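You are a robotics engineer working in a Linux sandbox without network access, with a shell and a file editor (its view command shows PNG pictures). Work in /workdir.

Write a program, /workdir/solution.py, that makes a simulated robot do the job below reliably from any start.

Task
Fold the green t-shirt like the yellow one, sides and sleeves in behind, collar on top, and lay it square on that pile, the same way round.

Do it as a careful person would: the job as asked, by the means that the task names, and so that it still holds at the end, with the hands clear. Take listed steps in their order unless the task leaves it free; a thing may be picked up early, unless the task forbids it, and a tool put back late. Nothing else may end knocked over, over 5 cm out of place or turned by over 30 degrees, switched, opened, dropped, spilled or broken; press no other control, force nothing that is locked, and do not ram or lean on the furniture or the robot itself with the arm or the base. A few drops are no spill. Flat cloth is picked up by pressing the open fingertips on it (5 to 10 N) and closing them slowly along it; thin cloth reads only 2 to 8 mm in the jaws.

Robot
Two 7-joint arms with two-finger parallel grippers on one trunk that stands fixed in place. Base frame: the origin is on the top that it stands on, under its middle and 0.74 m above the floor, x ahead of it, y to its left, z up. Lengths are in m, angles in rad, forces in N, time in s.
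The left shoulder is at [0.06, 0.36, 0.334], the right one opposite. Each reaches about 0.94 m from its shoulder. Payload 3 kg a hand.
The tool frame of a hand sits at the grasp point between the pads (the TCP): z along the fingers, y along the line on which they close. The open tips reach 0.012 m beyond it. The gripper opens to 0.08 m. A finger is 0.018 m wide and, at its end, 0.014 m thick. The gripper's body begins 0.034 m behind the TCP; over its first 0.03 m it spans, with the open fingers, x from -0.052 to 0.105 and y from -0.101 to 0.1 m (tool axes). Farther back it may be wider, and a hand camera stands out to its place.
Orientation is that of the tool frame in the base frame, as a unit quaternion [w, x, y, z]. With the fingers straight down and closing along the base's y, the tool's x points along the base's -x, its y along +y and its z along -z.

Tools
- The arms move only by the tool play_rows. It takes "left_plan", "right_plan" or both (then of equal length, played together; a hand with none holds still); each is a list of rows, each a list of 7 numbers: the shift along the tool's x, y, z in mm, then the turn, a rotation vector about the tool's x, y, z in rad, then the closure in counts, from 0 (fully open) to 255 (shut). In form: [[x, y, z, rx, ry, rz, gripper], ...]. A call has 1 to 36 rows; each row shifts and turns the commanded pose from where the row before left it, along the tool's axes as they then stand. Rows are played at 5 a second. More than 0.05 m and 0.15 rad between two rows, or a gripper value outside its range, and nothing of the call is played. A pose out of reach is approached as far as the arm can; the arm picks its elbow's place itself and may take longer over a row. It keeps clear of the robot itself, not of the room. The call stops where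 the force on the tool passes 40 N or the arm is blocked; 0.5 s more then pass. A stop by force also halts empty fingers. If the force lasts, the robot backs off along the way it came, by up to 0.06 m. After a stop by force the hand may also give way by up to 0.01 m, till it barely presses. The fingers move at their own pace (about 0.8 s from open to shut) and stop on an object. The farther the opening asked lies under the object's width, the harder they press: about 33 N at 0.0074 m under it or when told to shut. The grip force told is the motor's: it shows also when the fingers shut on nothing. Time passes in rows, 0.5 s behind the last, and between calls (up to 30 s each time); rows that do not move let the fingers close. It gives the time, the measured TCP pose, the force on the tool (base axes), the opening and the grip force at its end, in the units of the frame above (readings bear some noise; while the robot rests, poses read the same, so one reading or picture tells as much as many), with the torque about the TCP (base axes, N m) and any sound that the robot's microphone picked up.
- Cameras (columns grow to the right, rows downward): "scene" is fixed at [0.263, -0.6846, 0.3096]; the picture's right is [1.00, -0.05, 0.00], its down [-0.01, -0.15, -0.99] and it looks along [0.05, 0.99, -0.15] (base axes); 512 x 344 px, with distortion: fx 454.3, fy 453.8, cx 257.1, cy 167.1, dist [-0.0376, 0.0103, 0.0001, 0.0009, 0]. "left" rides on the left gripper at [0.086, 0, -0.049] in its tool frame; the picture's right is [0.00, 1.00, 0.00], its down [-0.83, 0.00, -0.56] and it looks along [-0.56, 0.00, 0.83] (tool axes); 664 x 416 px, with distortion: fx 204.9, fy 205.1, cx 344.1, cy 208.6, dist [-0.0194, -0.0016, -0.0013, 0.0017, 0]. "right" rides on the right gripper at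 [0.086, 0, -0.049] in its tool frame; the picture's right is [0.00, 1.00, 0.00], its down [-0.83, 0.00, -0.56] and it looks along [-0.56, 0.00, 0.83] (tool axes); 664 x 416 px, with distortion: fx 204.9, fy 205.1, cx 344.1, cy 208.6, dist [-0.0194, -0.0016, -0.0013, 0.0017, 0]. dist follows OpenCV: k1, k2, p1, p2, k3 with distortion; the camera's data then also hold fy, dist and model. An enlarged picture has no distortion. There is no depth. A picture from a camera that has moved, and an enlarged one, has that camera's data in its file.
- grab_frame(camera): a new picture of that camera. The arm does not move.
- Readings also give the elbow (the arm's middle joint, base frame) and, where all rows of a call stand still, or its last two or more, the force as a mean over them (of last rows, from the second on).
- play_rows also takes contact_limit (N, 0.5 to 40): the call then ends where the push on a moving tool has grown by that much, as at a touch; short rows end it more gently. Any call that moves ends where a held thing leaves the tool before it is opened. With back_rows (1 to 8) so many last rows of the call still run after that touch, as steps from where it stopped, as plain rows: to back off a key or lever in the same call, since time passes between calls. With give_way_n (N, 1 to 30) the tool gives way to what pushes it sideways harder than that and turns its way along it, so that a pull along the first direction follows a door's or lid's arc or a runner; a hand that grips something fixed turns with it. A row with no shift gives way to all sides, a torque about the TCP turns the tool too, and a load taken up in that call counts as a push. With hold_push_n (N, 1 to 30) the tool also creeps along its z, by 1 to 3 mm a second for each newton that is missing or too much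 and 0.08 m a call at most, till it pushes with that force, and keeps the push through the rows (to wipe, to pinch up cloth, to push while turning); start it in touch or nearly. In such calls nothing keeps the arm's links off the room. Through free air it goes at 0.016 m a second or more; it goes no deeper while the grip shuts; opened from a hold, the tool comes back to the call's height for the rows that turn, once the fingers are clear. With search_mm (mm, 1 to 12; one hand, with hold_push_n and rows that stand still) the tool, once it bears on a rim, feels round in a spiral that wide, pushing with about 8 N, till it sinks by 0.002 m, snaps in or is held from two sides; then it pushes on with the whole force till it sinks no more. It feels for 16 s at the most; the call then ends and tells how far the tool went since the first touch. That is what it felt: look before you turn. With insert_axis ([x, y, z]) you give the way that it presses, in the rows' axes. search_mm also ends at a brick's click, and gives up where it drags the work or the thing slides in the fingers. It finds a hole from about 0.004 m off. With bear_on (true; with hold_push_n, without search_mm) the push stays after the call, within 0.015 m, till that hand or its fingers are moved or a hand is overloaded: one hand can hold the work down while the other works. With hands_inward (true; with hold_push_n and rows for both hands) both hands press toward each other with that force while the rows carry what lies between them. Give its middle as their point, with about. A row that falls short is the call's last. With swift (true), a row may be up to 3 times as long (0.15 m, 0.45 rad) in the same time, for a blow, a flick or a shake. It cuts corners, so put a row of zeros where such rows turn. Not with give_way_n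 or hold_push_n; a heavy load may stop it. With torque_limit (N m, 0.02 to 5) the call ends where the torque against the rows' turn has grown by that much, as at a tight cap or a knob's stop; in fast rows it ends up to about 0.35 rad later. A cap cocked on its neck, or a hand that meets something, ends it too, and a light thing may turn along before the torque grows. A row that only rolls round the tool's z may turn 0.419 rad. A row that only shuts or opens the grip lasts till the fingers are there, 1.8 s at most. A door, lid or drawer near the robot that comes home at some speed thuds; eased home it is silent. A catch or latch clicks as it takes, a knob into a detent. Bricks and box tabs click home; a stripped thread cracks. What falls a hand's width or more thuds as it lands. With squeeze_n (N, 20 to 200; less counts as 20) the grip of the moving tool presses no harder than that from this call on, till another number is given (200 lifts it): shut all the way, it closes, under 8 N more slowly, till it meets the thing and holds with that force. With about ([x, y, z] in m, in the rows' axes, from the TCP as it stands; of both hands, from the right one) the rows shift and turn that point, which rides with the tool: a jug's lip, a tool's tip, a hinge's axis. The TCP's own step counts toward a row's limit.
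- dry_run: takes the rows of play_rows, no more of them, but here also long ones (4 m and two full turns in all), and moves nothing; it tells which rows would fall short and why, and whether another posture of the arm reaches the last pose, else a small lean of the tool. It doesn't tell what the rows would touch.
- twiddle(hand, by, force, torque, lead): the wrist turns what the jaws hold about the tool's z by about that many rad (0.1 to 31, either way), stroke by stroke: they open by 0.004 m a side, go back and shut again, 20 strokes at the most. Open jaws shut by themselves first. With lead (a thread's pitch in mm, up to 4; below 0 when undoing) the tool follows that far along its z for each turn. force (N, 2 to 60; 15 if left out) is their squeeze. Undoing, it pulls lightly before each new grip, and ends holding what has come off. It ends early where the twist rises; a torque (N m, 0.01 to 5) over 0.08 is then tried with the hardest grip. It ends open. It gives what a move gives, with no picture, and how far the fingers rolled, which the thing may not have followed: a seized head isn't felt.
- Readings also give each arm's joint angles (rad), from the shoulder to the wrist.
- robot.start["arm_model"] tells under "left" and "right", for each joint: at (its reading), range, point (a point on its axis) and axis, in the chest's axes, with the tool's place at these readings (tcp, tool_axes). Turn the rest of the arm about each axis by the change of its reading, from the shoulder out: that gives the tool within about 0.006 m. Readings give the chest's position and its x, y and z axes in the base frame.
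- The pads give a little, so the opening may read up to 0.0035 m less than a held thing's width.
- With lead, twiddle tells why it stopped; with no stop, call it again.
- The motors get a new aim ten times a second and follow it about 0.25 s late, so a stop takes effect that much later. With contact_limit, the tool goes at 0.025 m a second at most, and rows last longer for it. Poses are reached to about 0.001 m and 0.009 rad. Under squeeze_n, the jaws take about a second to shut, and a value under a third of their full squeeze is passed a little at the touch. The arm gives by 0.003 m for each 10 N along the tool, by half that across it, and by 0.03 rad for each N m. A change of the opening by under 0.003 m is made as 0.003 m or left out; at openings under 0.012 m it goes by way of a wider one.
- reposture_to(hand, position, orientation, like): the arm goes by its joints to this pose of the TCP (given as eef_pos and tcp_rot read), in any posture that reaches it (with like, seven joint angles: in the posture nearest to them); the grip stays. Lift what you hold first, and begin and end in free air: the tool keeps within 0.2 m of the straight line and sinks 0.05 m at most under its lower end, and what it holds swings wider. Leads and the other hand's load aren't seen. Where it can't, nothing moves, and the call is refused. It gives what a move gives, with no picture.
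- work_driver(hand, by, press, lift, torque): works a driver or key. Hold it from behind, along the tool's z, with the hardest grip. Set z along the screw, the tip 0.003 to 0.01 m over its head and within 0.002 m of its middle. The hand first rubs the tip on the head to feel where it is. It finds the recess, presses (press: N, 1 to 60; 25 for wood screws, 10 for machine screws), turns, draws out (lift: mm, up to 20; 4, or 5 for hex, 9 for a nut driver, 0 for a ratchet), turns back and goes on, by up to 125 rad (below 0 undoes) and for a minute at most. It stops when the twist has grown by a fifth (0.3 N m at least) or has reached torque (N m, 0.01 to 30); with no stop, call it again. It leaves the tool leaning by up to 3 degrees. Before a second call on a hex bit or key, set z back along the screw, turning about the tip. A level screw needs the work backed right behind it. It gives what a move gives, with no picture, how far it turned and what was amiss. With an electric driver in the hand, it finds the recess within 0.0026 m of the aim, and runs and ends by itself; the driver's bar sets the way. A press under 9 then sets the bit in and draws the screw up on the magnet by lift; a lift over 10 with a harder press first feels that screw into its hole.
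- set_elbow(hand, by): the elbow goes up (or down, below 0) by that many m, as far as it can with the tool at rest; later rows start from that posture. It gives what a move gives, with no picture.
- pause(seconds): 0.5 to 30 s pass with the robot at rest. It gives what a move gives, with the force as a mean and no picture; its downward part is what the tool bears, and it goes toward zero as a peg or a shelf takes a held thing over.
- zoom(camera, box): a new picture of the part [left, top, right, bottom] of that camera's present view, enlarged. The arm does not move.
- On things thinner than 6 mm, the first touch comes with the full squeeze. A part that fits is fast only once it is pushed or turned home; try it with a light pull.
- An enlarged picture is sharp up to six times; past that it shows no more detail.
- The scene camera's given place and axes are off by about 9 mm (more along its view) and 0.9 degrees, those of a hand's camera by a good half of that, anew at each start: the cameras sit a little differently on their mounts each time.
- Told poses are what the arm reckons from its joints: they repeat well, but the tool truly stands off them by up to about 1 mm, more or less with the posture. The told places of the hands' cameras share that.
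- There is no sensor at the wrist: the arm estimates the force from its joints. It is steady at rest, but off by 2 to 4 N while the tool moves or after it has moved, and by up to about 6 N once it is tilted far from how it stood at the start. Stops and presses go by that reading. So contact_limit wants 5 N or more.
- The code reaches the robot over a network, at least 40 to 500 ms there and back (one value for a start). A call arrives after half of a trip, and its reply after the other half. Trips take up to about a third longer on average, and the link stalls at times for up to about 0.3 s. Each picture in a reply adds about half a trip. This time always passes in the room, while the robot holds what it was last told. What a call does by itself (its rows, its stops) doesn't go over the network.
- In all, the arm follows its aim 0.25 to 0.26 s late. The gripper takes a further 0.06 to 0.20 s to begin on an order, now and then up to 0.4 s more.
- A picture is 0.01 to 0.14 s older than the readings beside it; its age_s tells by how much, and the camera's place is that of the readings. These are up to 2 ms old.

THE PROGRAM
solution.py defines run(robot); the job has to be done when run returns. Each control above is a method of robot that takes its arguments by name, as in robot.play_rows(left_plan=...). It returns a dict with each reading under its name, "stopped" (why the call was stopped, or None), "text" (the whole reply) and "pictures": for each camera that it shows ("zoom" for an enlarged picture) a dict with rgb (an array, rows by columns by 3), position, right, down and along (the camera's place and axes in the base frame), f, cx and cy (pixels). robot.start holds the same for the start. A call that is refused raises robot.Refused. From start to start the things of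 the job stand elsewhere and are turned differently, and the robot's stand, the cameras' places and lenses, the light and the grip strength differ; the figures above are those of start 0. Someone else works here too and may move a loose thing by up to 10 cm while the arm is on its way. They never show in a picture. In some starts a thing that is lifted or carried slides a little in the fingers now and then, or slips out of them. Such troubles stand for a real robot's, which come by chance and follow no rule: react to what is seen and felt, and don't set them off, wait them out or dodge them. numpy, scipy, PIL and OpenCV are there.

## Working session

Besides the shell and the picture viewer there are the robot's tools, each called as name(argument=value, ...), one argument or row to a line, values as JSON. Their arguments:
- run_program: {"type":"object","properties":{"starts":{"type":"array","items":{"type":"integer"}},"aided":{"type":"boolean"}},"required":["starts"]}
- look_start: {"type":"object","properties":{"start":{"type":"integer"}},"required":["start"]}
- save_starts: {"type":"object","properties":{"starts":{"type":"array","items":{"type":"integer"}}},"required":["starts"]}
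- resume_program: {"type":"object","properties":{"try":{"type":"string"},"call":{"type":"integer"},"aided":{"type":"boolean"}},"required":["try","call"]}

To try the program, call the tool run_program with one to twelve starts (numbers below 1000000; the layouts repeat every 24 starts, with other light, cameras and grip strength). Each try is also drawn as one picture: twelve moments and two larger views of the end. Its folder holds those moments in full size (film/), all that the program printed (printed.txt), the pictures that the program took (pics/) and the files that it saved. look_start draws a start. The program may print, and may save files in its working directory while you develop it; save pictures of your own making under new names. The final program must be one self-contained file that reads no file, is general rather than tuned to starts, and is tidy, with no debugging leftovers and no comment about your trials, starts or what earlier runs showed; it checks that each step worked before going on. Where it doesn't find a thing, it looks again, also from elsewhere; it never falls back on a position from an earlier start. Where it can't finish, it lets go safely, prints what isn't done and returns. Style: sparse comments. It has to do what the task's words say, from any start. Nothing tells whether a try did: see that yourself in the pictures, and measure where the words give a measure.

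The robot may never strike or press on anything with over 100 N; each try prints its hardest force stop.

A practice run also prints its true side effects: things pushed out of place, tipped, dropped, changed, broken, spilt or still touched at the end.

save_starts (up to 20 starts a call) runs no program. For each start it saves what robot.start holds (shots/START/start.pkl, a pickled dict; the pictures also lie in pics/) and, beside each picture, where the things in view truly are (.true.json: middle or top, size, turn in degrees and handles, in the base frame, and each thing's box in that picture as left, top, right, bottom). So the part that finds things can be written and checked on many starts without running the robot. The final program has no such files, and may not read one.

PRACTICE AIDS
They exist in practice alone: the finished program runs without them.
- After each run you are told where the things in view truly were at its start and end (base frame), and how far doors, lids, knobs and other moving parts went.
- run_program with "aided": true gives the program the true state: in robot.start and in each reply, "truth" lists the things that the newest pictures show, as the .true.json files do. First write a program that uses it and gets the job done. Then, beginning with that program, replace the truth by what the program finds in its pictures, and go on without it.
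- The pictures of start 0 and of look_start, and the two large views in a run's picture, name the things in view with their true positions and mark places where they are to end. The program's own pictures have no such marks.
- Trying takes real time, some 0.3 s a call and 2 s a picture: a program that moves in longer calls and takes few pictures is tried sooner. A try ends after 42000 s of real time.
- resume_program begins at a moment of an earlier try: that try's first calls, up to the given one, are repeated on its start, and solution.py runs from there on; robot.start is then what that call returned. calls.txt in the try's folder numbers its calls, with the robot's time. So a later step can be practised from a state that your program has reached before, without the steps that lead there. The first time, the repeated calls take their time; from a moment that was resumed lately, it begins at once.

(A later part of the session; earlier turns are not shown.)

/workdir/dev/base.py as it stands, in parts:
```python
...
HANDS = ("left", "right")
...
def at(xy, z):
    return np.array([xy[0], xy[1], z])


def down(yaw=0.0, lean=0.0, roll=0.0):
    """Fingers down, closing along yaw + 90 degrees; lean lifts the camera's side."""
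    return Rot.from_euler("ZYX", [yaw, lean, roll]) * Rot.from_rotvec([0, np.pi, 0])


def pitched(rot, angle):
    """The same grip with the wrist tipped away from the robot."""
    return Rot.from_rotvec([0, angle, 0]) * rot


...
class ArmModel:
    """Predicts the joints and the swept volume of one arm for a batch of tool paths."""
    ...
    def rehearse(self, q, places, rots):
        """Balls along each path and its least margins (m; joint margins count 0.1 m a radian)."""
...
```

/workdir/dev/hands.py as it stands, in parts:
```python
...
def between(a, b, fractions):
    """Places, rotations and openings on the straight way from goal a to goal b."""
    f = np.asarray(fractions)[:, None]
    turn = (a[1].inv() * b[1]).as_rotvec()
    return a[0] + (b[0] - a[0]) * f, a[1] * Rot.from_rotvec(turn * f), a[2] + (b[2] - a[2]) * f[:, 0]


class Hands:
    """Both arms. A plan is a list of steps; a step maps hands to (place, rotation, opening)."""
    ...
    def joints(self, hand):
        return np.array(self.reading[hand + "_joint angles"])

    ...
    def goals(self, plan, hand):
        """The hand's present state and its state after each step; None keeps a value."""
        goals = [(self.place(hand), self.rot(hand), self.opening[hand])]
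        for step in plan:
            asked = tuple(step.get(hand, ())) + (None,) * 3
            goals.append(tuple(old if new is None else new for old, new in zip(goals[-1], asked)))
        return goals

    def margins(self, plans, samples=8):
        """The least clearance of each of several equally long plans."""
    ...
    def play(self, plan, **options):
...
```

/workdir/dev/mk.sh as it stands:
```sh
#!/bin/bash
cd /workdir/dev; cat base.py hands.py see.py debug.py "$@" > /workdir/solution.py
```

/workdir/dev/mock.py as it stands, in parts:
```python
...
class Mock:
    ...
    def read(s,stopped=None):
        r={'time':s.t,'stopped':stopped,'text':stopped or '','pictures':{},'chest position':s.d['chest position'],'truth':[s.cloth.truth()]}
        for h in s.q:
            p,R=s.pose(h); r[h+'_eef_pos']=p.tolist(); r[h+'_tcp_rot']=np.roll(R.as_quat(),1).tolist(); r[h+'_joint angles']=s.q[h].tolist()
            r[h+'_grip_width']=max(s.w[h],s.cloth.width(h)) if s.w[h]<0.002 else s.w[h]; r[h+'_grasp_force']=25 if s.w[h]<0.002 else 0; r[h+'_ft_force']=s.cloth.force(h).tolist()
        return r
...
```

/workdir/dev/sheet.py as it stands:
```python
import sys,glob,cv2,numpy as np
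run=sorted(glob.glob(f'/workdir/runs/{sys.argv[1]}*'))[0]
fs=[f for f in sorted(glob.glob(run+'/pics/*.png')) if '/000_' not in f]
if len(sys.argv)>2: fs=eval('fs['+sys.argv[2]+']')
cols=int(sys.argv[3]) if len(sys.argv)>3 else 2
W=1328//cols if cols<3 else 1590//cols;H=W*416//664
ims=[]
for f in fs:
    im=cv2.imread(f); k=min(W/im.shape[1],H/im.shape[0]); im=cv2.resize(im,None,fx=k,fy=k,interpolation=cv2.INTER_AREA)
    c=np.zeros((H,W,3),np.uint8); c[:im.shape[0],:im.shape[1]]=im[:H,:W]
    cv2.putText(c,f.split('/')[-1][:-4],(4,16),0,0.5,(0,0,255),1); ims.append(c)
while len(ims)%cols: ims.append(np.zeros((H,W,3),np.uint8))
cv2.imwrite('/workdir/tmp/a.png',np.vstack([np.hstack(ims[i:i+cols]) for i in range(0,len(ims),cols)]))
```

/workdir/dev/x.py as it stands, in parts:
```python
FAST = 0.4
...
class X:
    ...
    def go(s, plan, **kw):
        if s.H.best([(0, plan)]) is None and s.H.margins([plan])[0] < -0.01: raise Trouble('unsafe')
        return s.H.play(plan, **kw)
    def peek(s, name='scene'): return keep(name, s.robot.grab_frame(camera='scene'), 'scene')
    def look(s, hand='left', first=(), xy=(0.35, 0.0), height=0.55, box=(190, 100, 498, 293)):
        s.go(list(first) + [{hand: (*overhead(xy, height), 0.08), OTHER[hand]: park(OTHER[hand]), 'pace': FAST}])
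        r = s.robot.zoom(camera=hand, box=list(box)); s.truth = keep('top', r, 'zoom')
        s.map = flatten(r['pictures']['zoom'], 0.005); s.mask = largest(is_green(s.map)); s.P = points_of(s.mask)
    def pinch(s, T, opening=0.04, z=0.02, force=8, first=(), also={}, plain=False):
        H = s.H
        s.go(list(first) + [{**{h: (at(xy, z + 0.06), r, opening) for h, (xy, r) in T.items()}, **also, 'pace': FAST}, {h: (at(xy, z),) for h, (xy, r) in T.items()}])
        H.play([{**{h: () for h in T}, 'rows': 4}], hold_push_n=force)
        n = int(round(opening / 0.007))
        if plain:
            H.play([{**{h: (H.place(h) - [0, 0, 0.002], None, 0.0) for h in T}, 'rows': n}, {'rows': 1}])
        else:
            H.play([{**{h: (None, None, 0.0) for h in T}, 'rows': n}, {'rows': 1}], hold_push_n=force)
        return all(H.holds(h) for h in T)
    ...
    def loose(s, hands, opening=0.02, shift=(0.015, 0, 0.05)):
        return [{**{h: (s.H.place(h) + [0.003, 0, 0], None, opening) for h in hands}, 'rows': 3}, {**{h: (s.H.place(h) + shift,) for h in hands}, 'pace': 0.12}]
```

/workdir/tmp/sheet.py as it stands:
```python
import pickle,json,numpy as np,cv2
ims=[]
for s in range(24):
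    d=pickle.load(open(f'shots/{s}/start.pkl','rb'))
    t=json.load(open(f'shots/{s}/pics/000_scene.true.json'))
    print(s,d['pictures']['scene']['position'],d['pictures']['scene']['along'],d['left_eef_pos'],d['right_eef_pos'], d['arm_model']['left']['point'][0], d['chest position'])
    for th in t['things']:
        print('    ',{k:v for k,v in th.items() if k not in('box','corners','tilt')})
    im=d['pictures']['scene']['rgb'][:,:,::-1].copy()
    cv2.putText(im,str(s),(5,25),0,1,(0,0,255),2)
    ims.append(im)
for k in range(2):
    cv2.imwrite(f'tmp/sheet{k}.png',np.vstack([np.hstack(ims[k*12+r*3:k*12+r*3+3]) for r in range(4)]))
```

View /workdir/tmp/a.png

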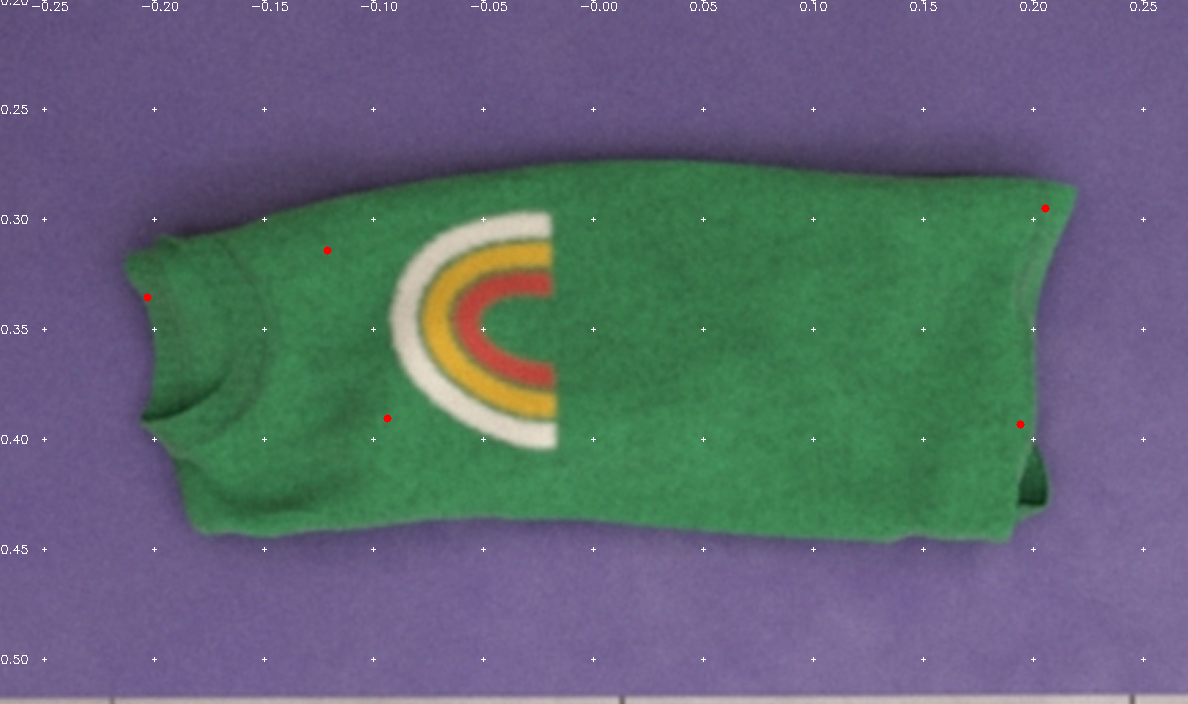

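```bash
cd /workdir; tail -3 runs/012_start3/calls.txt; cat > dev/e7.py <<'EOF'

def run(robot):
    x = X(robot); H = x.H
    if not x.pinch({'left': (np.array([0.355, 0.012]), down(0))}, 0.05, z=0.028): return
    R = down(-np.pi / 2); py = 0.435
    x.go([{'left': (at([0.355, 0.012], 0.12),), 'pace': 0.12}]); x.peek()
    x.go([{'left': (at([0.36, 0.012], 0.28),), 'pace': 0.15}, {'rows': 2}]); x.peek()
    x.go([{'left': (at([0.38, 0.15], 0.31), pitched(R, 0.3))}, {'rows': 2}]); x.peek()
    x.go([{'left': (at([0.34, py], 0.32), pitched(R, 0.6))}, {'left': (at([0.21, py], 0.30), pitched(R, 1.0)), 'pace': 0.15}, {'rows': 3}]); x.peek()
    x.go([{'left': (at([0.215, py], 0.26),), 'pace': 0.12}, {'left': (at([0.33, py], 0.175), pitched(R, 0.7)), 'pace': 0.12}, {'left': (at([0.42, py], 0.075), pitched(R, 0.45)), 'pace': 0.12}]); x.peek()
    x.look(first=x.loose(['left'], 0.03, (0.025, 0, 0.05)), xy=(0.36, 0.3)); x.peek()
EOF
dev/mk.sh x.py e7.py; STATE=/workdir/runs/012_start3/state.pkl python3 dev/mock.py static 3; grep -v ^pic runs/m_start3/log.txt | cut -c1-230 
```

```text
47 126.1 s grab_frame
48 129.5 s play_rows
49 129.6 s zoom
start 3 sim 29 real 1 
plan 1 cost 0.00 margin 0.047 left joints
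  t=2.2 real=0 n=7 swift l:[0.355 0.012 0.028] miss=0.000 w=0.0499 F=[0. 0. 0.] q=[ 0.6  0.4  0.2  2.5 -0.3  0.2  1.1]
  t=4.8 real=0 n=4 hold_push_n l:[0.355 0.012 0.016] miss=0.012 w=0.0499 F=[0. 0. 0.] q=[ 0.6  0.5  0.2  2.5 -0.4  0.2  1.1]
  t=8.2 real=0 n=8 hold_push_n l:[0.355 0.012 0.016] miss=0.000 w=0.0040 F=[0. 0. 0.] q=[ 0.6  0.5  0.2  2.5 -0.4  0.2  1.1]
plan 1 cost 0.00 margin 0.046 left joints
  t=10.0 real=0 n=5  l:[0.355 0.012 0.12 ] miss=0.000 w=0.0040 F=[0. 0. 0.] q=[ 0.5  0.1  0.4  2.5 -0.1  0.5  1. ]
plan 1 cost 0.00 margin 0.047 left joints
  t=12.8 real=1 n=8  l:[0.36  0.012 0.28 ] miss=0.000 w=0.0040 F=[0. 0. 0.] q=[ 0.5 -0.2  0.4  2.4  0.1  0.9  0.8]
plan 1 cost 0.00 margin 0.050 left reach
  t=16.6 real=1 n=13  l:[0.38 0.15 0.31] miss=0.000 w=0.0040 F=[0. 0. 0.] q=[ 0.6 -0.3 -0.1  2.4  0.1  1.3 -1.1]
plan 1 cost 0.00 margin 0.032 left joints
  t=20.8 real=1 n=15  l:[0.21  0.435 0.3  ] miss=0.000 w=0.0040 F=[0. 0. 0.] q=[ 0.2 -0.5 -0.4  2.7 -0.3  1.9 -1.6]
plan 1 cost 0.00 margin 0.028 left joints
  t=24.8 real=1 n=14  l:[0.42  0.435 0.075] miss=0.000 w=0.0040 F=[0. 0. 0.] q=[ 0.3  0.3 -0.4  2.5  0.1  0.8 -1.8]
plan 1 cost 0.00 margin 0.050 left joints
  t=28.4 real=1 n=12 swift l:[0.404 0.3   0.461] miss=0.000 w=0.0800 F=[0. 0. 0.] q=[ 0.4 -0.3 -0.2  2.   0.   2.   0.2] r:[ 0.44 -0.5   0.33] miss=0.000 w=0.0201 F=[0. 0. 0.] q=[-0.2 -0.3 -0.   2.4 -0.2  1.3 -0.6]
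```

resume_program(
  try="012_start3",
  call=49,
  aided=true,
)

```text
start 3: the program ran to its end; ended at 163 s after 16 calls; force stops 1, the hardest at 59 N; side effects: none; picture: runs/013_start3/film.png
truly, at the start (base frame, m): green t-shirt middle [0.267, -0.006, 0.022], its own corners (two of the hem, then the upper outer ends) [[0.321, 0.008, 0.003], [0.262, -0.01, 0.002], [0.247, 0.061, 0.001], [0.289, -0.127, 0.001]], the middle of its top edge [0.216, -0.031, 0.002], 22% lying open; folded yellow t-shirt middle [0.319, 0.435, 0.031], turned 91.0 degrees; folded cream t-shirt middle [0.32, 0.443, 0.01], turned 89.0 degrees
truly, at the end (base frame, m): green t-shirt middle [0.294, 0.438, 0.063], its own corners (two of the hem, then the upper outer ends) [[0.236, 0.394, 0.043], [0.268, 0.462, 0.043], [0.201, 0.458, 0.014], [0.205, 0.417, 0.046]], the middle of its top edge [0.204, 0.465, 0.058], 22% lying open
```

```bash
cd /workdir; cut -c1-260 runs/013*/log.txt; python3 dev/sheet.py 013 -7: 3
```

```text
plan 1 cost 0.00 margin 0.047 left joints
  t=131.6 real=284 n=7 swift l:[0.355 0.011 0.029] miss=0.001 w=0.0500 F=[0.1 0.6 1.3] q=[ 0.6  0.4  0.2  2.5 -0.3  0.2  1.1]
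    !! ['stops so far: 1, the hardest at 59 N']
  t=133.0 real=311 n=4 hold_push_n l:[0.354 0.012 0.023] miss=0.006 w=0.0500 F=[-0.4 -0.8  2.7] q=[ 0.6  0.4  0.2  2.5 -0.3  0.2  1.1]
    !! ['stops so far: 1, the hardest at 59 N']
  t=140.2 real=494 n=8 hold_push_n l:[0.355 0.011 0.017] miss=0.006 w=0.0070 F=[-0.9  1.1  7.8] q=[ 0.6  0.5  0.2  2.5 -0.4  0.2  1.1]
    !! ['stops so far: 1, the hardest at 59 N']
plan 1 cost 0.00 margin 0.046 left joints
  t=141.8 real=527 n=5  l:[0.355 0.013 0.117] miss=0.003 w=0.0033 F=[ 0.8 -0.2 -2. ] q=[ 0.5  0.2  0.4  2.6 -0.1  0.4  1. ]
    !! ['stops so far: 1, the hardest at 59 N']
pic 1 scene {'own_corners': [[0.407, 0.156, 0.009], [0.297, 0.198, 0.002], [0.391, -0.081, 0.001], [0.314, -0.098, 0.022]], 'neck': [0.33, -0.175, 0.01], 'lies_open': 0.34}
plan 1 cost 0.00 margin 0.046 left joints
  t=144.1 real=566 n=8  l:[0.362 0.011 0.279] miss=0.002 w=0.0033 F=[-0.4  0.9 -2. ] q=[ 0.5 -0.2  0.4  2.4  0.1  0.9  0.8]
    !! ['stops so far: 1, the hardest at 59 N']
pic 2 scene {'own_corners': [[0.409, 0.044, 0.071], [0.302, 0.087, 0.037], [0.337, 0.028, 0.026], [0.376, 0.004, 0.056]], 'neck': [0.345, -0.031, 0.054], 'lies_open': 0.16}
plan 1 cost 0.00 margin 0.050 left reach
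  t=147.4 real=622 n=13  l:[0.38 0.15 0.31] miss=0.000 w=0.0033 F=[ 0.7  0.1 -1.7] q=[ 0.6 -0.3 -0.1  2.4  0.1  1.3 -1.1]
    !! ['stops so far: 1, the hardest at 59 N']
pic 3 scene {'own_corners': [[0.405, 0.105, 0.099], [0.445, 0.202, 0.064], [0.385, 0.175, 0.055], [0.366, 0.134, 0.088]], 'neck': [0.325, 0.164, 0.087], 'lies_open': 0.16}
plan 1 cost 0.00 margin 0.032 left joints
  t=151.2 real=683 n=15  l:[0.211 0.435 0.3  ] miss=0.001 w=0.0033 F=[ 3.5  1.2 -0.2] q=[ 0.2 -0.5 -0.4  2.7 -0.3  1.9 -1.6]
    !! ['stops so far: 1, the hardest at 59 N']
pic 4 scene {'own_corners': [[0.217, 0.397, 0.09], [0.26, 0.464, 0.056], [0.199, 0.463, 0.05], [0.187, 0.417, 0.087]], 'neck': [0.147, 0.456, 0.088], 'lies_open': 0.14}
plan 1 cost 0.00 margin 0.028 left joints
  t=154.7 real=773 n=14  l:[0.42  0.435 0.073] miss=0.002 w=0.0033 F=[-0.5  1.4  0.6] q=[ 0.3  0.3 -0.4  2.5  0.   0.8 -1.8]
    !! ['stops so far: 1, the hardest at 59 N']
pic 5 scene {'own_corners': [[0.236, 0.394, 0.043], [0.269, 0.462, 0.043], [0.201, 0.459, 0.014], [0.205, 0.417, 0.046]], 'neck': [0.206, 0.464, 0.06], 'lies_open': 0.22}
plan 1 cost 0.00 margin 0.050 left reach
  t=163.0 real=923 n=12 swift l:[0.401 0.3   0.462] miss=0.003 w=0.0799 F=[ 1.9  1.1 -1.1] q=[ 0.4 -0.3 -0.2  2.   0.   2.   0.2] r:[ 0.44 -0.5   0.33] miss=0.000 w=0.0200 F=[ 0.3 -0.9 -0.2] q=[-0.2 -0.3 -0.   2.4 -0.2  1.3 -0.6]
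    !! ['stops so far: 1, the hardest at 59 N']
pic 6 top {'own_corners': [[0.236, 0.394, 0.043], [0.268, 0.462, 0.043], [0.201, 0.458, 0.014], [0.205, 0.417, 0.046]], 'neck': [0.204, 0.465, 0.058], 'lies_open': 0.22}
pic 7 scene {'own_corners': [[0.236, 0.394, 0.043], [0.268, 0.462, 0.043], [0.201, 0.458, 0.014], [0.205, 0.417, 0.046]], 'neck': [0.204, 0.465, 0.058], 'lies_open': 0.22}
```

View /workdir/tmp/a.png

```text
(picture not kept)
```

```bash
cd /workdir; cat > tmp/r2.py <<'EOF'
import sys,pickle,itertools
exec(open('/workdir/dev/base.py').read()); exec(open('/workdir/dev/hands.py').read())
def log(*a): pass
def START_MODEL(r): return r.start['arm_model']
np.set_printoptions(precision=2,suppress=True,linewidth=200)
d=pickle.load(open('/workdir/shots/0/start.pkl','rb'))
d.update({k:v for k,v in pickle.load(open('/workdir/runs/012_start3/state.pkl','rb')).items()})
class R: start=d
H=Hands(R)
print(H.model['right'].low,H.model['right'].high)
def pair(x,y,z,turn,pitch,ll,lr,half=0.072,pr=None):
    T=Rot.from_rotvec([0,0,turn]); c=np.array([x,y,z])
    return {'left':(c+T.apply([0,half,0]),T*pitched(down(-np.pi/2,-ll),pitch)),'right':(c+T.apply([0,-half,0]),T*pitched(down(np.pi/2,-lr),pitch if pr is None else pr))}
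for py in (0.348,0.435,0.535):
    res=[]
    opts=list(itertools.product((0.0,0.3),(0.3,0.5,0.7,0.9,1.1),(0.3,0.6,0.9),(0.9,1.1),(0.0,0.3),(0,-0.3)))
    plans=[]
    for ll,lr,lr0,p0,p1,dp in opts:
        plans.append([pair(0.4,0.1,0.32,0,0,0.1,0.3),pair(0.4,0.1,0.32,0,0,0.1,0.3),pair(0.38,py,0.32,0,0.3,ll,lr,pr=0.1),pair(0.21,py,0.29,0,p0,ll,lr0,pr=p0+dp),pair(0.32,py,0.18,0,(p0+p1)/2,ll,(lr+lr0)/2,pr=(p0+p1)/2+dp),pair(0.42,py,0.07,0,p1,ll,lr,pr=p1+dp)])
    m=H.margins(plans)
    for i in np.argsort(-m)[:6]: print(py,opts[i],{k:round(float(v[i]),3) for k,v in H.least.items() if v[i]<0.03})
EOF
python3 tmp/r2.py
```

```text
[-2.86 -1.73 -2.86  0.1  -2.86 -0.58 -3.65] [2.86 1.73 2.86 3.04 2.86 3.12 2.08]
0.348 (0.3, 0.3, 0.3, 1.1, 0.3, 0) {}
0.348 (0.3, 0.3, 0.3, 1.1, 0.3, -0.3) {}
0.348 (0.3, 0.7, 0.3, 1.1, 0.3, -0.3) {}
0.348 (0.3, 0.7, 0.3, 1.1, 0.3, 0) {}
0.348 (0.3, 0.7, 0.9, 1.1, 0.3, 0) {}
0.348 (0.3, 0.9, 0.3, 1.1, 0.3, 0) {}
0.435 (0.0, 0.7, 0.6, 1.1, 0.3, -0.3) {}
0.435 (0.0, 0.7, 0.6, 1.1, 0.3, 0) {}
0.435 (0.0, 0.9, 0.9, 1.1, 0.3, -0.3) {}
0.435 (0.0, 0.9, 0.9, 1.1, 0.3, 0) {}
0.435 (0.0, 0.9, 0.6, 1.1, 0.3, 0) {}
0.435 (0.0, 0.9, 0.6, 1.1, 0.3, -0.3) {}
0.535 (0.0, 0.7, 0.9, 1.1, 0.0, -0.3) {'right joints': 0.027}
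0.535 (0.3, 0.7, 0.9, 1.1, 0.0, -0.3) {'right joints': 0.027}
0.535 (0.3, 0.7, 0.9, 0.9, 0.0, -0.3) {'right joints': 0.027}
0.535 (0.0, 0.7, 0.9, 0.9, 0.0, -0.3) {'right joints': 0.027}
0.535 (0.0, 0.7, 0.6, 1.1, 0.0, -0.3) {'right joints': 0.027}
0.535 (0.3, 0.7, 0.6, 1.1, 0.0, -0.3) {'right joints': 0.027}
```

```bash
cd /workdir; cat > dev/e8.py <<'EOF'

def pair(x, y, z, turn, pitch, ll, lr, half=0.072, pr=None, **kw):
    T = Rot.from_rotvec([0, 0, turn]); c = np.array([x, y, z])
    return {'left': (c + T.apply([0, half, 0]), T * pitched(down(-np.pi / 2, -ll), pitch)), 'right': (c + T.apply([0, -half, 0]), T * pitched(down(np.pi / 2, -lr), pitch if pr is None else pr)), **kw}

def run(robot):
    x = X(robot); H = x.H
    first = [{'left': (np.array([0.33, 0.15, 0.25]), down(0)), 'right': (np.array([0.47, -0.2, 0.2]), down(2.2)), 'pace': FAST}]
    if not x.pinch({'left': (np.array([0.295, 0.012]), down(0, -0.1)), 'right': (np.array([0.42, 0.012]), down(np.pi, -0.33))}, 0.05, z=0.028, first=first): return
    py = 0.435; h = 0.066
    x.go([pair(0.37, 0.012, 0.12, np.pi / 2, 0, 0.1, 0.33, h, pace=0.12)]); x.peek()
    x.go([pair(0.40, 0.012, 0.28, np.pi / 2, 0, 0.1, 0.33, h, pace=0.15), {'rows': 2}]); x.peek()
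    x.go([pair(0.40, 0.12, 0.32, 0, 0, 0.1, 0.4, h), {'rows': 2}]); x.peek()
    x.go([pair(0.36, py, 0.33, 0, 0.5, 0.1, 0.6, h, 0.3), pair(0.215, py, 0.30, 0, 1.05, 0.1, 0.6, h, 0.85, pace=0.15), {'rows': 3}]); x.peek()
    x.go([pair(0.22, py, 0.26, 0, 1.05, 0.1, 0.6, h, 0.85, pace=0.12), pair(0.33, py, 0.175, 0, 0.7, 0.1, 0.6, h, 0.5, pace=0.12), pair(0.42, py, 0.075, 0, 0.35, 0.1, 0.6, h, 0.2, pace=0.12)]); x.peek()
    x.go(x.loose(HANDS, 0.03, (0.02, 0, 0.06)) + [{'right': (np.array([0.45, 0.0, 0.25]), down(1.0)), 'left': (np.array([0.42, 0.5, 0.25]),), 'pace': FAST}])
    x.look(xy=(0.36, 0.3)); x.peek()
EOF
python3 - <<'EOF'
s=open('/workdir/dev/x.py').read()
s=s.replace("H.play([{**{h: () for h in T}, 'rows': 4}], hold_push_n=force)","H.play([{**{h: () for h in T}, 'rows': 4 if z < 0.025 else 8}], hold_push_n=force)")
open('/workdir/dev/x.py','w').write(s)
EOF
dev/mk.sh x.py e8.py; STATE=/workdir/runs/012_start3/state.pkl python3 dev/mock.py static 3; grep -v ^pic runs/m_start3/log.txt | cut -c1-230 
```

```text
plan 1 cost 0.00 margin -0.029 armsTraceback (most recent call last):
  File "/workdir/dev/mock.py", line 97, in <module>
    m=Mock(S,start,cloth); t=time.time(); S.run(m); print('start',start,'sim %.0f real %.0f'%(m.t,time.time()-t),cloth.report() if hasattr(cloth,'report') else '')
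                                          ~~~~~^^^
  File "/workdir/solution.py", line 354, in run
    if not x.pinch({'left': (np.array([0.295, 0.012]), down(0, -0.1)), 'right': (np.array([0.42, 0.012]), down(np.pi, -0.33))}, 0.05, z=0.028, first=first): return
           ~~~~~~~^^^^^^^^^^^^^^^^^^^^^^^^^^^^^^^^^^^^^^^^^^^^^^^^^^^^^^^^^^^^^^^^^^^^^^^^^^^^^^^^^^^^^^^^^^^^^^^^^^^^^^^^^^^^^^^^^^^^^^^^^^^^^^^^^^^^^^^^^
  File "/workdir/solution.py", line 327, in pinch
    s.go(list(first) + [{**{h: (at(xy, z + 0.06), r, opening) for h, (xy, r) in T.items()}, **also, 'pace': FAST}, {h: (at(xy, z),) for h, (xy, r) in T.items()}])
    ~~~~^^^^^^^^^^^^^^^^^^^^^^^^^^^^^^^^^^^^^^^^^^^^^^^^^^^^^^^^^^^^^^^^^^^^^^^^^^^^^^^^^^^^^^^^^^^^^^^^^^^^^^^^^^^^^^^^^^^^^^^^^^^^^^^^^^^^^^^^^^^^^^^^^^^^^^^^^^
  File "/workdir/solution.py", line 318, in go
    if s.H.best([(0, plan)]) is None and s.H.margins([plan])[0] < -0.01: raise Trouble('unsafe')
                                                                         ^^^^^^^^^^^^^^^^^^^^^^^
sol.Trouble: unsafe
```

```bash
cd /workdir; cat > tmp/r3.py <<'EOF'
exec(open('/workdir/tmp/r2.py').read().split("for py in")[0])
def worst(plan):
    fr=np.arange(1,9)/8; B={}
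    for h in HANDS:
        g=H.goals(plan,h); legs=[between(a,b,fr) for a,b in zip(g,g[1:])]
        _,B[h],_=H.model[h].rehearse(H.joints(h),np.concatenate([l[0] for l in legs])[None],np.concatenate([l[1].as_matrix() for l in legs])[None])
    g=np.linalg.norm(B['left'][0][:,:,None]-B['right'][0][:,None],axis=-1)-ArmModel.RADII-ArmModel.RADII[:,None]
    g[:,:4]=1;g[:,:,:4]=1
    return np.unravel_index(g.argmin(),g.shape),g.min(),np.unravel_index(g[-1].argmin(),g[-1].shape),g[-1].min()
for turn in (np.pi/2,1.0,0.5,0,-np.pi/2):
  for half in (0.0625,0.072):
    for ll in (0.1,0.33):
        first={'left': (np.array([0.33, 0.2, 0.25]), down(-np.pi/2+turn)), 'right': (np.array([0.42, -0.25, 0.2]), down(np.pi/2+turn*0.6))}
        plan=[first,pair(0.375,0.0,0.09,turn,0,ll,0.33,half+0.02),pair(0.375,0.0,0.02,turn,0,ll,0.33,half)]
        m=H.margins([plan]); print(round(turn,2),half,ll,{k:round(float(v[0]),3) for k,v in H.least.items() if v[0]<0.03},[np.round(a,3) for a in worst(plan)])
EOF
python3 tmp/r3.py
```

```text
[-2.86 -1.73 -2.86  0.1  -2.86 -0.58 -3.65] [2.86 1.73 2.86 3.04 2.86 3.12 2.08]
1.57 0.0625 0.1 {'left joints': 0.01, 'right joints': 0.023, 'arms': -0.038} [array([23, 10, 10]), np.float64(-0.038), array([10, 10]), np.float64(-0.038)]
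1.57 0.0625 0.33 {'left reach': -0.222, 'left joints': 0.008, 'right joints': 0.023, 'arms': 0.024} [array([23, 10, 10]), np.float64(0.024), array([10, 10]), np.float64(0.024)]
1.57 0.072 0.1 {'left joints': 0.01, 'right joints': 0.023, 'arms': -0.031} [array([23, 10, 10]), np.float64(-0.031), array([10, 10]), np.float64(-0.031)]
1.57 0.072 0.33 {'left reach': -0.014, 'left joints': 0.007, 'right joints': 0.023} [array([23, 10, 10]), np.float64(0.051), array([10, 10]), np.float64(0.051)]
1.0 0.0625 0.1 {'left joints': 0.009, 'right joints': 0.023, 'arms': 0.012} [array([23, 20, 10]), np.float64(0.012), array([20, 10]), np.float64(0.012)]
1.0 0.0625 0.33 {'left reach': -0.094, 'left joints': 0.003, 'right joints': 0.023} [array([23, 18, 10]), np.float64(0.042), array([18, 10]), np.float64(0.042)]
1.0 0.072 0.1 {'left joints': 0.008, 'right joints': 0.023, 'arms': 0.03} [array([23, 19, 10]), np.float64(0.03), array([19, 10]), np.float64(0.03)]
1.0 0.072 0.33 {'left reach': -0.065, 'left joints': 0.002, 'right joints': 0.023} [array([23, 18, 10]), np.float64(0.057), array([18, 10]), np.float64(0.057)]
0.5 0.0625 0.1 {'left joints': 0.01, 'right joints': 0.023, 'arms': 0.019} [array([23, 19, 10]), np.float64(0.019), array([19, 10]), np.float64(0.019)]
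0.5 0.0625 0.33 {'left reach': 0.019, 'left joints': 0.005, 'right joints': 0.023, 'arms': -0.046} [array([23, 11, 10]), np.float64(-0.046), array([11, 10]), np.float64(-0.046)]
0.5 0.072 0.1 {'left joints': 0.009, 'right joints': 0.023} [array([23, 19, 10]), np.float64(0.036), array([19, 10]), np.float64(0.036)]
0.5 0.072 0.33 {'left reach': 0.005, 'left joints': 0.004, 'right joints': 0.023, 'arms': -0.028} [array([23, 11, 10]), np.float64(-0.028), array([11, 10]), np.float64(-0.028)]
0 0.0625 0.1 {'left joints': 0.011, 'right joints': 0.021, 'arms': 0.015} [array([23, 19, 10]), np.float64(0.015), array([19, 10]), np.float64(0.015)]
0 0.0625 0.33 {'left joints': 0.01, 'right joints': 0.021, 'arms': -0.049} [array([23, 11, 10]), np.float64(-0.049), array([11, 10]), np.float64(-0.049)]
0 0.072 0.1 {'left joints': 0.011, 'right joints': 0.02} [array([23, 19, 10]), np.float64(0.031), array([19, 10]), np.float64(0.031)]
0 0.072 0.33 {'left joints': 0.01, 'right joints': 0.02, 'arms': -0.032} [array([23, 11, 10]), np.float64(-0.032), array([11, 10]), np.float64(-0.032)]
-1.57 0.0625 0.1 {'left joints': 0.011, 'right reach': -0.103, 'right joints': -0.003, 'arms': -0.079} [array([23, 11, 11]), np.float64(-0.079), array([11, 11]), np.float64(-0.079)]
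-1.57 0.0625 0.33 {'left joints': 0.011, 'right reach': -0.103, 'right joints': -0.003, 'arms': -0.051} [array([23, 11, 11]), np.float64(-0.051), array([11, 11]), np.float64(-0.051)]
-1.57 0.072 0.1 {'left joints': 0.011, 'right reach': -0.076, 'right joints': 0.011, 'arms': 0.007} [array([23, 11, 18]), np.float64(0.007), array([11, 18]), np.float64(0.007)]
-1.57 0.072 0.33 {'left joints': 0.011, 'right reach': -0.076, 'right joints': 0.011} [array([23, 11, 11]), np.float64(0.046), array([11, 11]), np.float64(0.046)]
```

```bash
cd /workdir; cat > tmp/r4.py <<'EOF'
exec(open('/workdir/tmp/r3.py').read().split("for turn in")[0])
def test(x,y,turn,half,lrs=(0.2,0.3,0.38)):
    opts=list(itertools.product((0,0.1,0.2,0.3),lrs,(0,1)))
    plans=[]
    for ll,lr,v in opts:
        first={'left': (np.array([0.36, 0.2, 0.25]), down(-np.pi/2+turn)), 'right': (np.array([0.42+0.08*v, -0.25, 0.2]), down(np.pi/2+turn*0.6,-0.4*v))}
        plans.append([first,pair(x,y,0.09,turn,0,ll,lr,half+0.01),pair(x,y,0.02,turn,0,ll,lr,half),pair(0.42,y,0.28,turn*0.7,0,ll,lr,half),pair(0.42,y+0.1,0.32,0,0,ll*0.5,lr+0.15,half)])
    H.margins(plans); L=H.least
    sc=np.min([v+(0.015 if 'joints' in k else 0) for k,v in L.items()],0); i=sc.argmax()
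    print(x,y,round(turn,2),half,opts[i],{k:round(float(v[i]),3) for k,v in L.items() if v[i]<0.03})
test(0.357,0.012,np.pi/2,0.0625,(0.3,0.38,0.42))
for turn in (1.57,1.3,1.0):
  for x in (0.37,0.41):
    for y in (-0.1,0,0.1): test(x,y,turn,0.072)
EOF
python3 tmp/r4.py
```

```text
[-2.86 -1.73 -2.86  0.1  -2.86 -0.58 -3.65] [2.86 1.73 2.86 3.04 2.86 3.12 2.08]
0.357 0.012 1.57 0.0625 (0, 0.42, 1) {'left joints': 0.016, 'arms': 0.001}
0.37 -0.1 1.57 0.072 (0, 0.38, 1) {'left joints': 0.018, 'arms': -0.011}
0.37 0 1.57 0.072 (0, 0.38, 1) {'left joints': 0.017, 'arms': 0.006}
0.37 0.1 1.57 0.072 (0, 0.38, 1) {'left joints': 0.009, 'arms': 0.014}
0.41 -0.1 1.57 0.072 (0, 0.38, 1) {'left joints': 0.018, 'arms': -0.002}
0.41 0 1.57 0.072 (0, 0.38, 1) {'left joints': 0.018, 'arms': 0.01}
0.41 0.1 1.57 0.072 (0, 0.38, 1) {'left joints': 0.015, 'arms': 0.013}
0.37 -0.1 1.3 0.072 (0.1, 0.38, 1) {'left joints': 0.018, 'arms': 0.013}
0.37 0 1.3 0.072 (0.1, 0.38, 1) {'left joints': 0.014, 'arms': 0.016}
0.37 0.1 1.3 0.072 (0, 0.38, 1) {'left joints': 0.007, 'arms': 0.019}
0.41 -0.1 1.3 0.072 (0.1, 0.38, 1) {'left joints': 0.018, 'arms': 0.027}
0.41 0 1.3 0.072 (0.1, 0.38, 0) {'left joints': 0.017, 'right joints': 0.023}
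0.41 0.1 1.3 0.072 (0, 0.38, 1) {'left joints': 0.013, 'arms': 0.019}
0.37 -0.1 1.0 0.072 (0.1, 0.38, 0) {'left joints': 0.018, 'right joints': 0.023}
0.37 0 1.0 0.072 (0.1, 0.38, 0) {'left joints': 0.013, 'right joints': 0.023}
0.37 0.1 1.0 0.072 (0, 0.38, 0) {'left joints': 0.005, 'right joints': 0.023, 'arms': 0.026}
0.41 -0.1 1.0 0.072 (0.1, 0.38, 0) {'left joints': 0.018, 'right joints': 0.023}
0.41 0 1.0 0.072 (0.1, 0.38, 0) {'left joints': 0.016, 'right joints': 0.023}
0.41 0.1 1.0 0.072 (0, 0.38, 0) {'left joints': 0.012, 'right joints': 0.023, 'arms': 0.026}
```

```bash
cd /workdir; python3 - <<'EOF'
s=open('/workdir/dev/e8.py').read()
s=s.replace("(np.array([0.33, 0.15, 0.25]), down(0)), 'right': (np.array([0.47, -0.2, 0.2]), down(2.2))","(np.array([0.36, 0.2, 0.25]), down(0)), 'right': (np.array([0.50, -0.25, 0.2]), down(2.5, -0.4))")
s=s.replace("(np.array([0.295, 0.012]), down(0, -0.1)), 'right': (np.array([0.42, 0.012]), down(np.pi, -0.33))","(np.array([0.293, 0.012]), down(0, 0)), 'right': (np.array([0.421, 0.012]), down(np.pi, -0.42))")
s=s.replace("pair(0.37, 0.012, 0.12, np.pi / 2, 0, 0.1, 0.33, h, pace=0.12)","pair(0.37, 0.012, 0.12, np.pi / 2, 0, 0.0, 0.5, h, pace=0.12)").replace("pair(0.40, 0.012, 0.28, np.pi / 2, 0, 0.1, 0.33, h, pace=0.15)","pair(0.41, 0.012, 0.28, 1.2, 0, 0.05, 0.5, h, pace=0.15)").replace("0, 0, 0.1, 0.4, h)","0, 0, 0.1, 0.5, h)")
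open('/workdir/dev/e8.py','w').write(s)
EOF
dev/mk.sh x.py e8.py; STATE=/workdir/runs/012_start3/state.pkl python3 dev/mock.py static 3; grep -v ^pic runs/m_start3/log.txt | cut -c1-230 
```

```text
start 3 sim 33 real 1 
plan 1 cost 0.00 margin 0.005 arms
  t=3.8 real=0 n=15 swift l:[0.293 0.012 0.028] miss=0.000 w=0.0499 F=[0. 0. 0.] q=[ 0.6  0.4  0.3  2.6 -0.6  0.2  1.4] r:[0.421 0.012 0.028] miss=0.000 w=0.0499 F=[0. 0. 0.] q=[ 0.5  0.6  0.2  2.1  0.2  0.8 -2.6]
  t=7.2 real=0 n=8 hold_push_n l:[0.293 0.012 0.016] miss=0.012 w=0.0499 F=[0. 0. 0.] q=[ 0.6  0.4  0.3  2.6 -0.6  0.2  1.4] r:[0.416 0.012 0.016] miss=0.013 w=0.0499 F=[0. 0. 0.] q=[ 0.5  0.6  0.2  2.1  0.2  0.8 -2.6]
  t=10.6 real=0 n=8 hold_push_n l:[0.293 0.012 0.016] miss=0.000 w=0.0040 F=[0. 0. 0.] q=[ 0.6  0.4  0.3  2.6 -0.6  0.2  1.4] r:[0.416 0.012 0.016] miss=0.000 w=0.0040 F=[0. 0. 0.] q=[ 0.5  0.6  0.2  2.1  0.2  0.8 -2.6]
plan 1 cost 0.00 margin 0.008 arms
  t=12.4 real=0 n=5  l:[0.304 0.012 0.12 ] miss=0.000 w=0.0040 F=[0. 0. 0.] q=[ 0.3  0.1  0.7  2.6 -0.1  0.4  1.1] r:[0.436 0.012 0.12 ] miss=0.000 w=0.0040 F=[0. 0. 0.] q=[ 0.5  0.5  0.2  2.   0.2  1.1 -2.6]
plan 1 cost 0.00 margin 0.030 arms
  t=15.2 real=1 n=8  l:[0.348 0.036 0.28 ] miss=0.000 w=0.0040 F=[0. 0. 0.] q=[ 0.3 -0.3  0.5  2.5  0.2  0.9  0.3] r:[ 0.472 -0.012  0.28 ] miss=0.000 w=0.0040 F=[0. 0. 0.] q=[ 0.4  0.2  0.2  1.9  0.4  1.3 -2.3]
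plan 1 cost 0.00 margin 0.029 arms
  t=18.6 real=1 n=11  l:[0.4   0.186 0.32 ] miss=0.000 w=0.0040 F=[0. 0. 0.] q=[ 0.4 -0.5  0.   2.6  0.1  1.  -1.2] r:[0.4   0.054 0.32 ] miss=0.000 w=0.0040 F=[0. 0. 0.] q=[ 0.5 -0.2  0.3  2.4  0.7  0.6 -1.2]
plan 1 cost 0.00 margin 0.037 left joints
  t=23.0 real=1 n=16  l:[0.215 0.501 0.3  ] miss=0.000 w=0.0040 F=[0. 0. 0.] q=[ 0.1 -0.4 -0.5  2.6 -0.3  1.9 -1.7] r:[0.215 0.369 0.3  ] miss=0.000 w=0.0040 F=[0. 0. 0.] q=[ 0.7  0.6  0.7  1.6  0.8  0.8 -0.6]
plan 1 cost 0.00 margin 0.039 left joints
  t=27.0 real=1 n=14  l:[0.42  0.501 0.075] miss=0.000 w=0.0040 F=[0. 0. 0.] q=[ 0.1  0.3 -0.5  2.5  0.1  0.8 -2. ] r:[0.42  0.369 0.075] miss=0.000 w=0.0040 F=[0. 0. 0.] q=[ 0.8  1.1  0.3  1.3  0.4  0.4 -0.9]
plan 1 cost 0.00 margin 0.046 arms
  t=30.4 real=1 n=11 swift l:[0.42 0.5  0.25] miss=0.000 w=0.0301 F=[0. 0. 0.] q=[ 0.1 -0.2 -0.5  2.4 -0.1  1.2 -1.8] r:[ 0.45 -0.    0.25] miss=0.000 w=0.0301 F=[0. 0. 0.] q=[ 0.8  0.1 -0.1  2.2  0.   0.9 -0.3]
plan 1 cost 0.00 margin 0.050 right reach
  t=32.6 real=1 n=7 swift l:[0.404 0.3   0.461] miss=0.000 w=0.0800 F=[0. 0. 0.] q=[ 0.1 -0.3 -0.   2.   0.1  2.   0.1] r:[ 0.44 -0.5   0.33] miss=0.000 w=0.0301 F=[0. 0. 0.] q=[ 0.3 -0.3 -0.6  2.3 -0.3  1.4 -0.5]
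```

resume_program(
  try="012_start3",
  call=49,
  aided=true,
)

```text
start 3: the program ran to its end; ended at 164 s after 17 calls; force stops 0; side effects: none; picture: runs/014_start3/film.png
truly, at the start (base frame, m): green t-shirt middle [0.267, -0.006, 0.022], its own corners (two of the hem, then the upper outer ends) [[0.321, 0.008, 0.003], [0.262, -0.01, 0.002], [0.247, 0.061, 0.001], [0.289, -0.127, 0.001]], the middle of its top edge [0.216, -0.031, 0.002], 22% lying open; folded yellow t-shirt middle [0.319, 0.435, 0.031], turned 91.0 degrees; folded cream t-shirt middle [0.32, 0.443, 0.01], turned 89.0 degrees
truly, at the end (base frame, m): green t-shirt middle [0.328, 0.446, 0.058], its own corners (two of the hem, then the upper outer ends) [[0.246, 0.362, 0.054], [0.238, 0.521, 0.05], [0.269, 0.441, 0.047], [0.27, 0.471, 0.062]], the middle of its top edge [0.208, 0.455, 0.043], 28% lying open
```

```bash
cd /workdir; grep -v "^    !! \['stops so far: 1, the hardest at 59 N'\]" runs/014*/log.txt | cut -c1-260 ; python3 dev/sheet.py 014 -7: 3
```

```text
plan 1 cost 0.00 margin 0.005 arms
  t=133.2 real=17 n=15 swift l:[0.293 0.012 0.029] miss=0.001 w=0.0500 F=[-0.2  0.   0.9] q=[ 0.6  0.4  0.3  2.6 -0.5  0.2  1.4] r:[0.423 0.012 0.026] miss=0.003 w=0.0503 F=[ 0.7 -3.6  0.5] q=[ 0.5  0.6  0.2  2.1  0.2  0.8 -2.6]
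  t=135.4 real=61 n=8 hold_push_n l:[0.293 0.012 0.017] miss=0.012 w=0.0500 F=[0.1 0.6 4.9] q=[ 0.6  0.4  0.2  2.6 -0.6  0.2  1.4] r:[0.42  0.011 0.017] miss=0.010 w=0.0503 F=[ 3.2 -5.1  7.6] q=[ 0.5  0.6  0.2  2.1  0.2  0.8 -2.6]
  t=142.6 real=224 n=8 hold_push_n l:[0.293 0.011 0.017] miss=0.000 w=0.0074 F=[-0.3 -0.7  8.5] q=[ 0.6  0.4  0.2  2.6 -0.6  0.2  1.4] r:[0.419 0.012 0.017] miss=0.001 w=0.0059 F=[ 1.5 -3.8  7. ] q=[ 0.5  0.6  0.3  2.1  0.2  0.8 -2.6]
plan 1 cost 0.00 margin 0.011 arms
  t=144.9 real=274 n=5  l:[0.305 0.012 0.117] miss=0.003 w=0.0063 F=[-0.2  0.2 -2.2] q=[ 0.4  0.1  0.6  2.6 -0.1  0.4  1. ] r:[0.435 0.012 0.115] miss=0.005 w=0.0037 F=[-0.3 -3.3 -0.5] q=[ 0.4  0.5  0.3  2.   0.2  1.1 -2.6]
pic 1 scene {'own_corners': [[0.397, 0.129, 0.006], [0.302, 0.149, 0.001], [0.396, -0.036, 0.001], [0.322, -0.065, 0.022]], 'neck': [0.346, -0.145, 0.008], 'lies_open': 0.31}
plan 1 cost 0.00 margin 0.029 arms
  t=147.2 real=322 n=8  l:[0.349 0.037 0.281] miss=0.001 w=0.0063 F=[ 0.   0.5 -2.2] q=[ 0.4 -0.3  0.5  2.5  0.2  0.9  0.3] r:[ 0.47  -0.012  0.281] miss=0.002 w=0.0037 F=[ 0.2 -2.5 -2.8] q=[ 0.3  0.2  0.3  2.   0.4  1.3 -2.3]
pic 2 scene {'own_corners': [[0.467, -0.002, 0.091], [0.359, 0.048, 0.07], [0.431, 0.04, 0.109], [0.358, 0.006, 0.135]], 'neck': [0.38, -0.032, 0.066], 'lies_open': 0.13}
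plan 1 cost 0.00 margin 0.028 arms
  t=150.2 real=385 n=11  l:[0.4   0.186 0.319] miss=0.001 w=0.0044 F=[ 0.6 -2.4 -1.8] q=[ 0.5 -0.5 -0.1  2.6  0.1  1.  -1.2] r:[0.4   0.055 0.32 ] miss=0.001 w=0.0033 F=[ 0.7 -2.8 -1.9] q=[ 0.4 -0.2  0.4  2.4  0.7  0.6 -1.2]
pic 3 scene {'own_corners': [[0.402, 0.057, 0.129], [0.419, 0.184, 0.108], [0.429, 0.111, 0.143], [0.378, 0.165, 0.169]], 'neck': [0.347, 0.138, 0.103], 'lies_open': 0.12}
plan 1 cost 0.00 margin 0.037 left joints
  t=154.1 real=489 n=16  l:[0.215 0.5   0.3  ] miss=0.001 w=0.0041 F=[4.  2.  0.1] q=[ 0.1 -0.4 -0.5  2.6 -0.3  2.  -1.7] r:[0.216 0.37  0.3  ] miss=0.001 w=0.0033 F=[ 0.6 -5.3 -2.4] q=[ 0.6  0.6  0.7  1.6  0.8  0.8 -0.6]
pic 4 scene {'own_corners': [[0.189, 0.377, 0.108], [0.196, 0.511, 0.094], [0.212, 0.44, 0.126], [0.166, 0.476, 0.157]], 'neck': [0.139, 0.456, 0.099], 'lies_open': 0.12}
plan 1 cost 0.00 margin 0.039 left joints
  t=157.6 real=593 n=14  l:[0.42  0.502 0.075] miss=0.001 w=0.0041 F=[-0.9  0.3  0.1] q=[ 0.1  0.3 -0.5  2.5  0.1  0.8 -2. ] r:[0.419 0.37  0.074] miss=0.001 w=0.0033 F=[ 0.2 -3.4 -1.9] q=[ 0.8  1.1  0.4  1.3  0.4  0.4 -0.9]
pic 5 scene {'own_corners': [[0.247, 0.362, 0.056], [0.238, 0.521, 0.051], [0.269, 0.441, 0.048], [0.271, 0.472, 0.063]], 'neck': [0.209, 0.455, 0.046], 'lies_open': 0.27}
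plan 1 cost 0.00 margin 0.047 arms
  t=161.3 real=647 n=11 swift l:[0.419 0.5   0.249] miss=0.001 w=0.0303 F=[ 1.4  1.8 -2. ] q=[ 0.1 -0.2 -0.5  2.4 -0.1  1.2 -1.8] r:[0.449 0.001 0.249] miss=0.001 w=0.0303 F=[ 1.6 -3.   0. ] q=[ 0.8  0.  -0.   2.2 -0.   0.9 -0.3]
plan 1 cost 0.00 margin 0.050 right reach
  t=163.7 real=656 n=7 swift l:[0.403 0.301 0.462] miss=0.001 w=0.0799 F=[ 0.9  0.8 -0.6] q=[ 0.2 -0.3 -0.   2.   0.1  2.   0.1] r:[ 0.439 -0.5    0.331] miss=0.001 w=0.0303 F=[ 2.3 -2.1  0. ] q=[ 0.3 -0.3 -0.5  2.3 -0.3  1.4 -0.5]
pic 6 top {'own_corners': [[0.246, 0.362, 0.054], [0.238, 0.521, 0.05], [0.269, 0.441, 0.047], [0.27, 0.471, 0.062]], 'neck': [0.208, 0.455, 0.043], 'lies_open': 0.28}
pic 7 scene {'own_corners': [[0.246, 0.362, 0.054], [0.238, 0.521, 0.05], [0.269, 0.441, 0.047], [0.27, 0.471, 0.062]], 'neck': [0.208, 0.455, 0.043], 'lies_open': 0.28}
```

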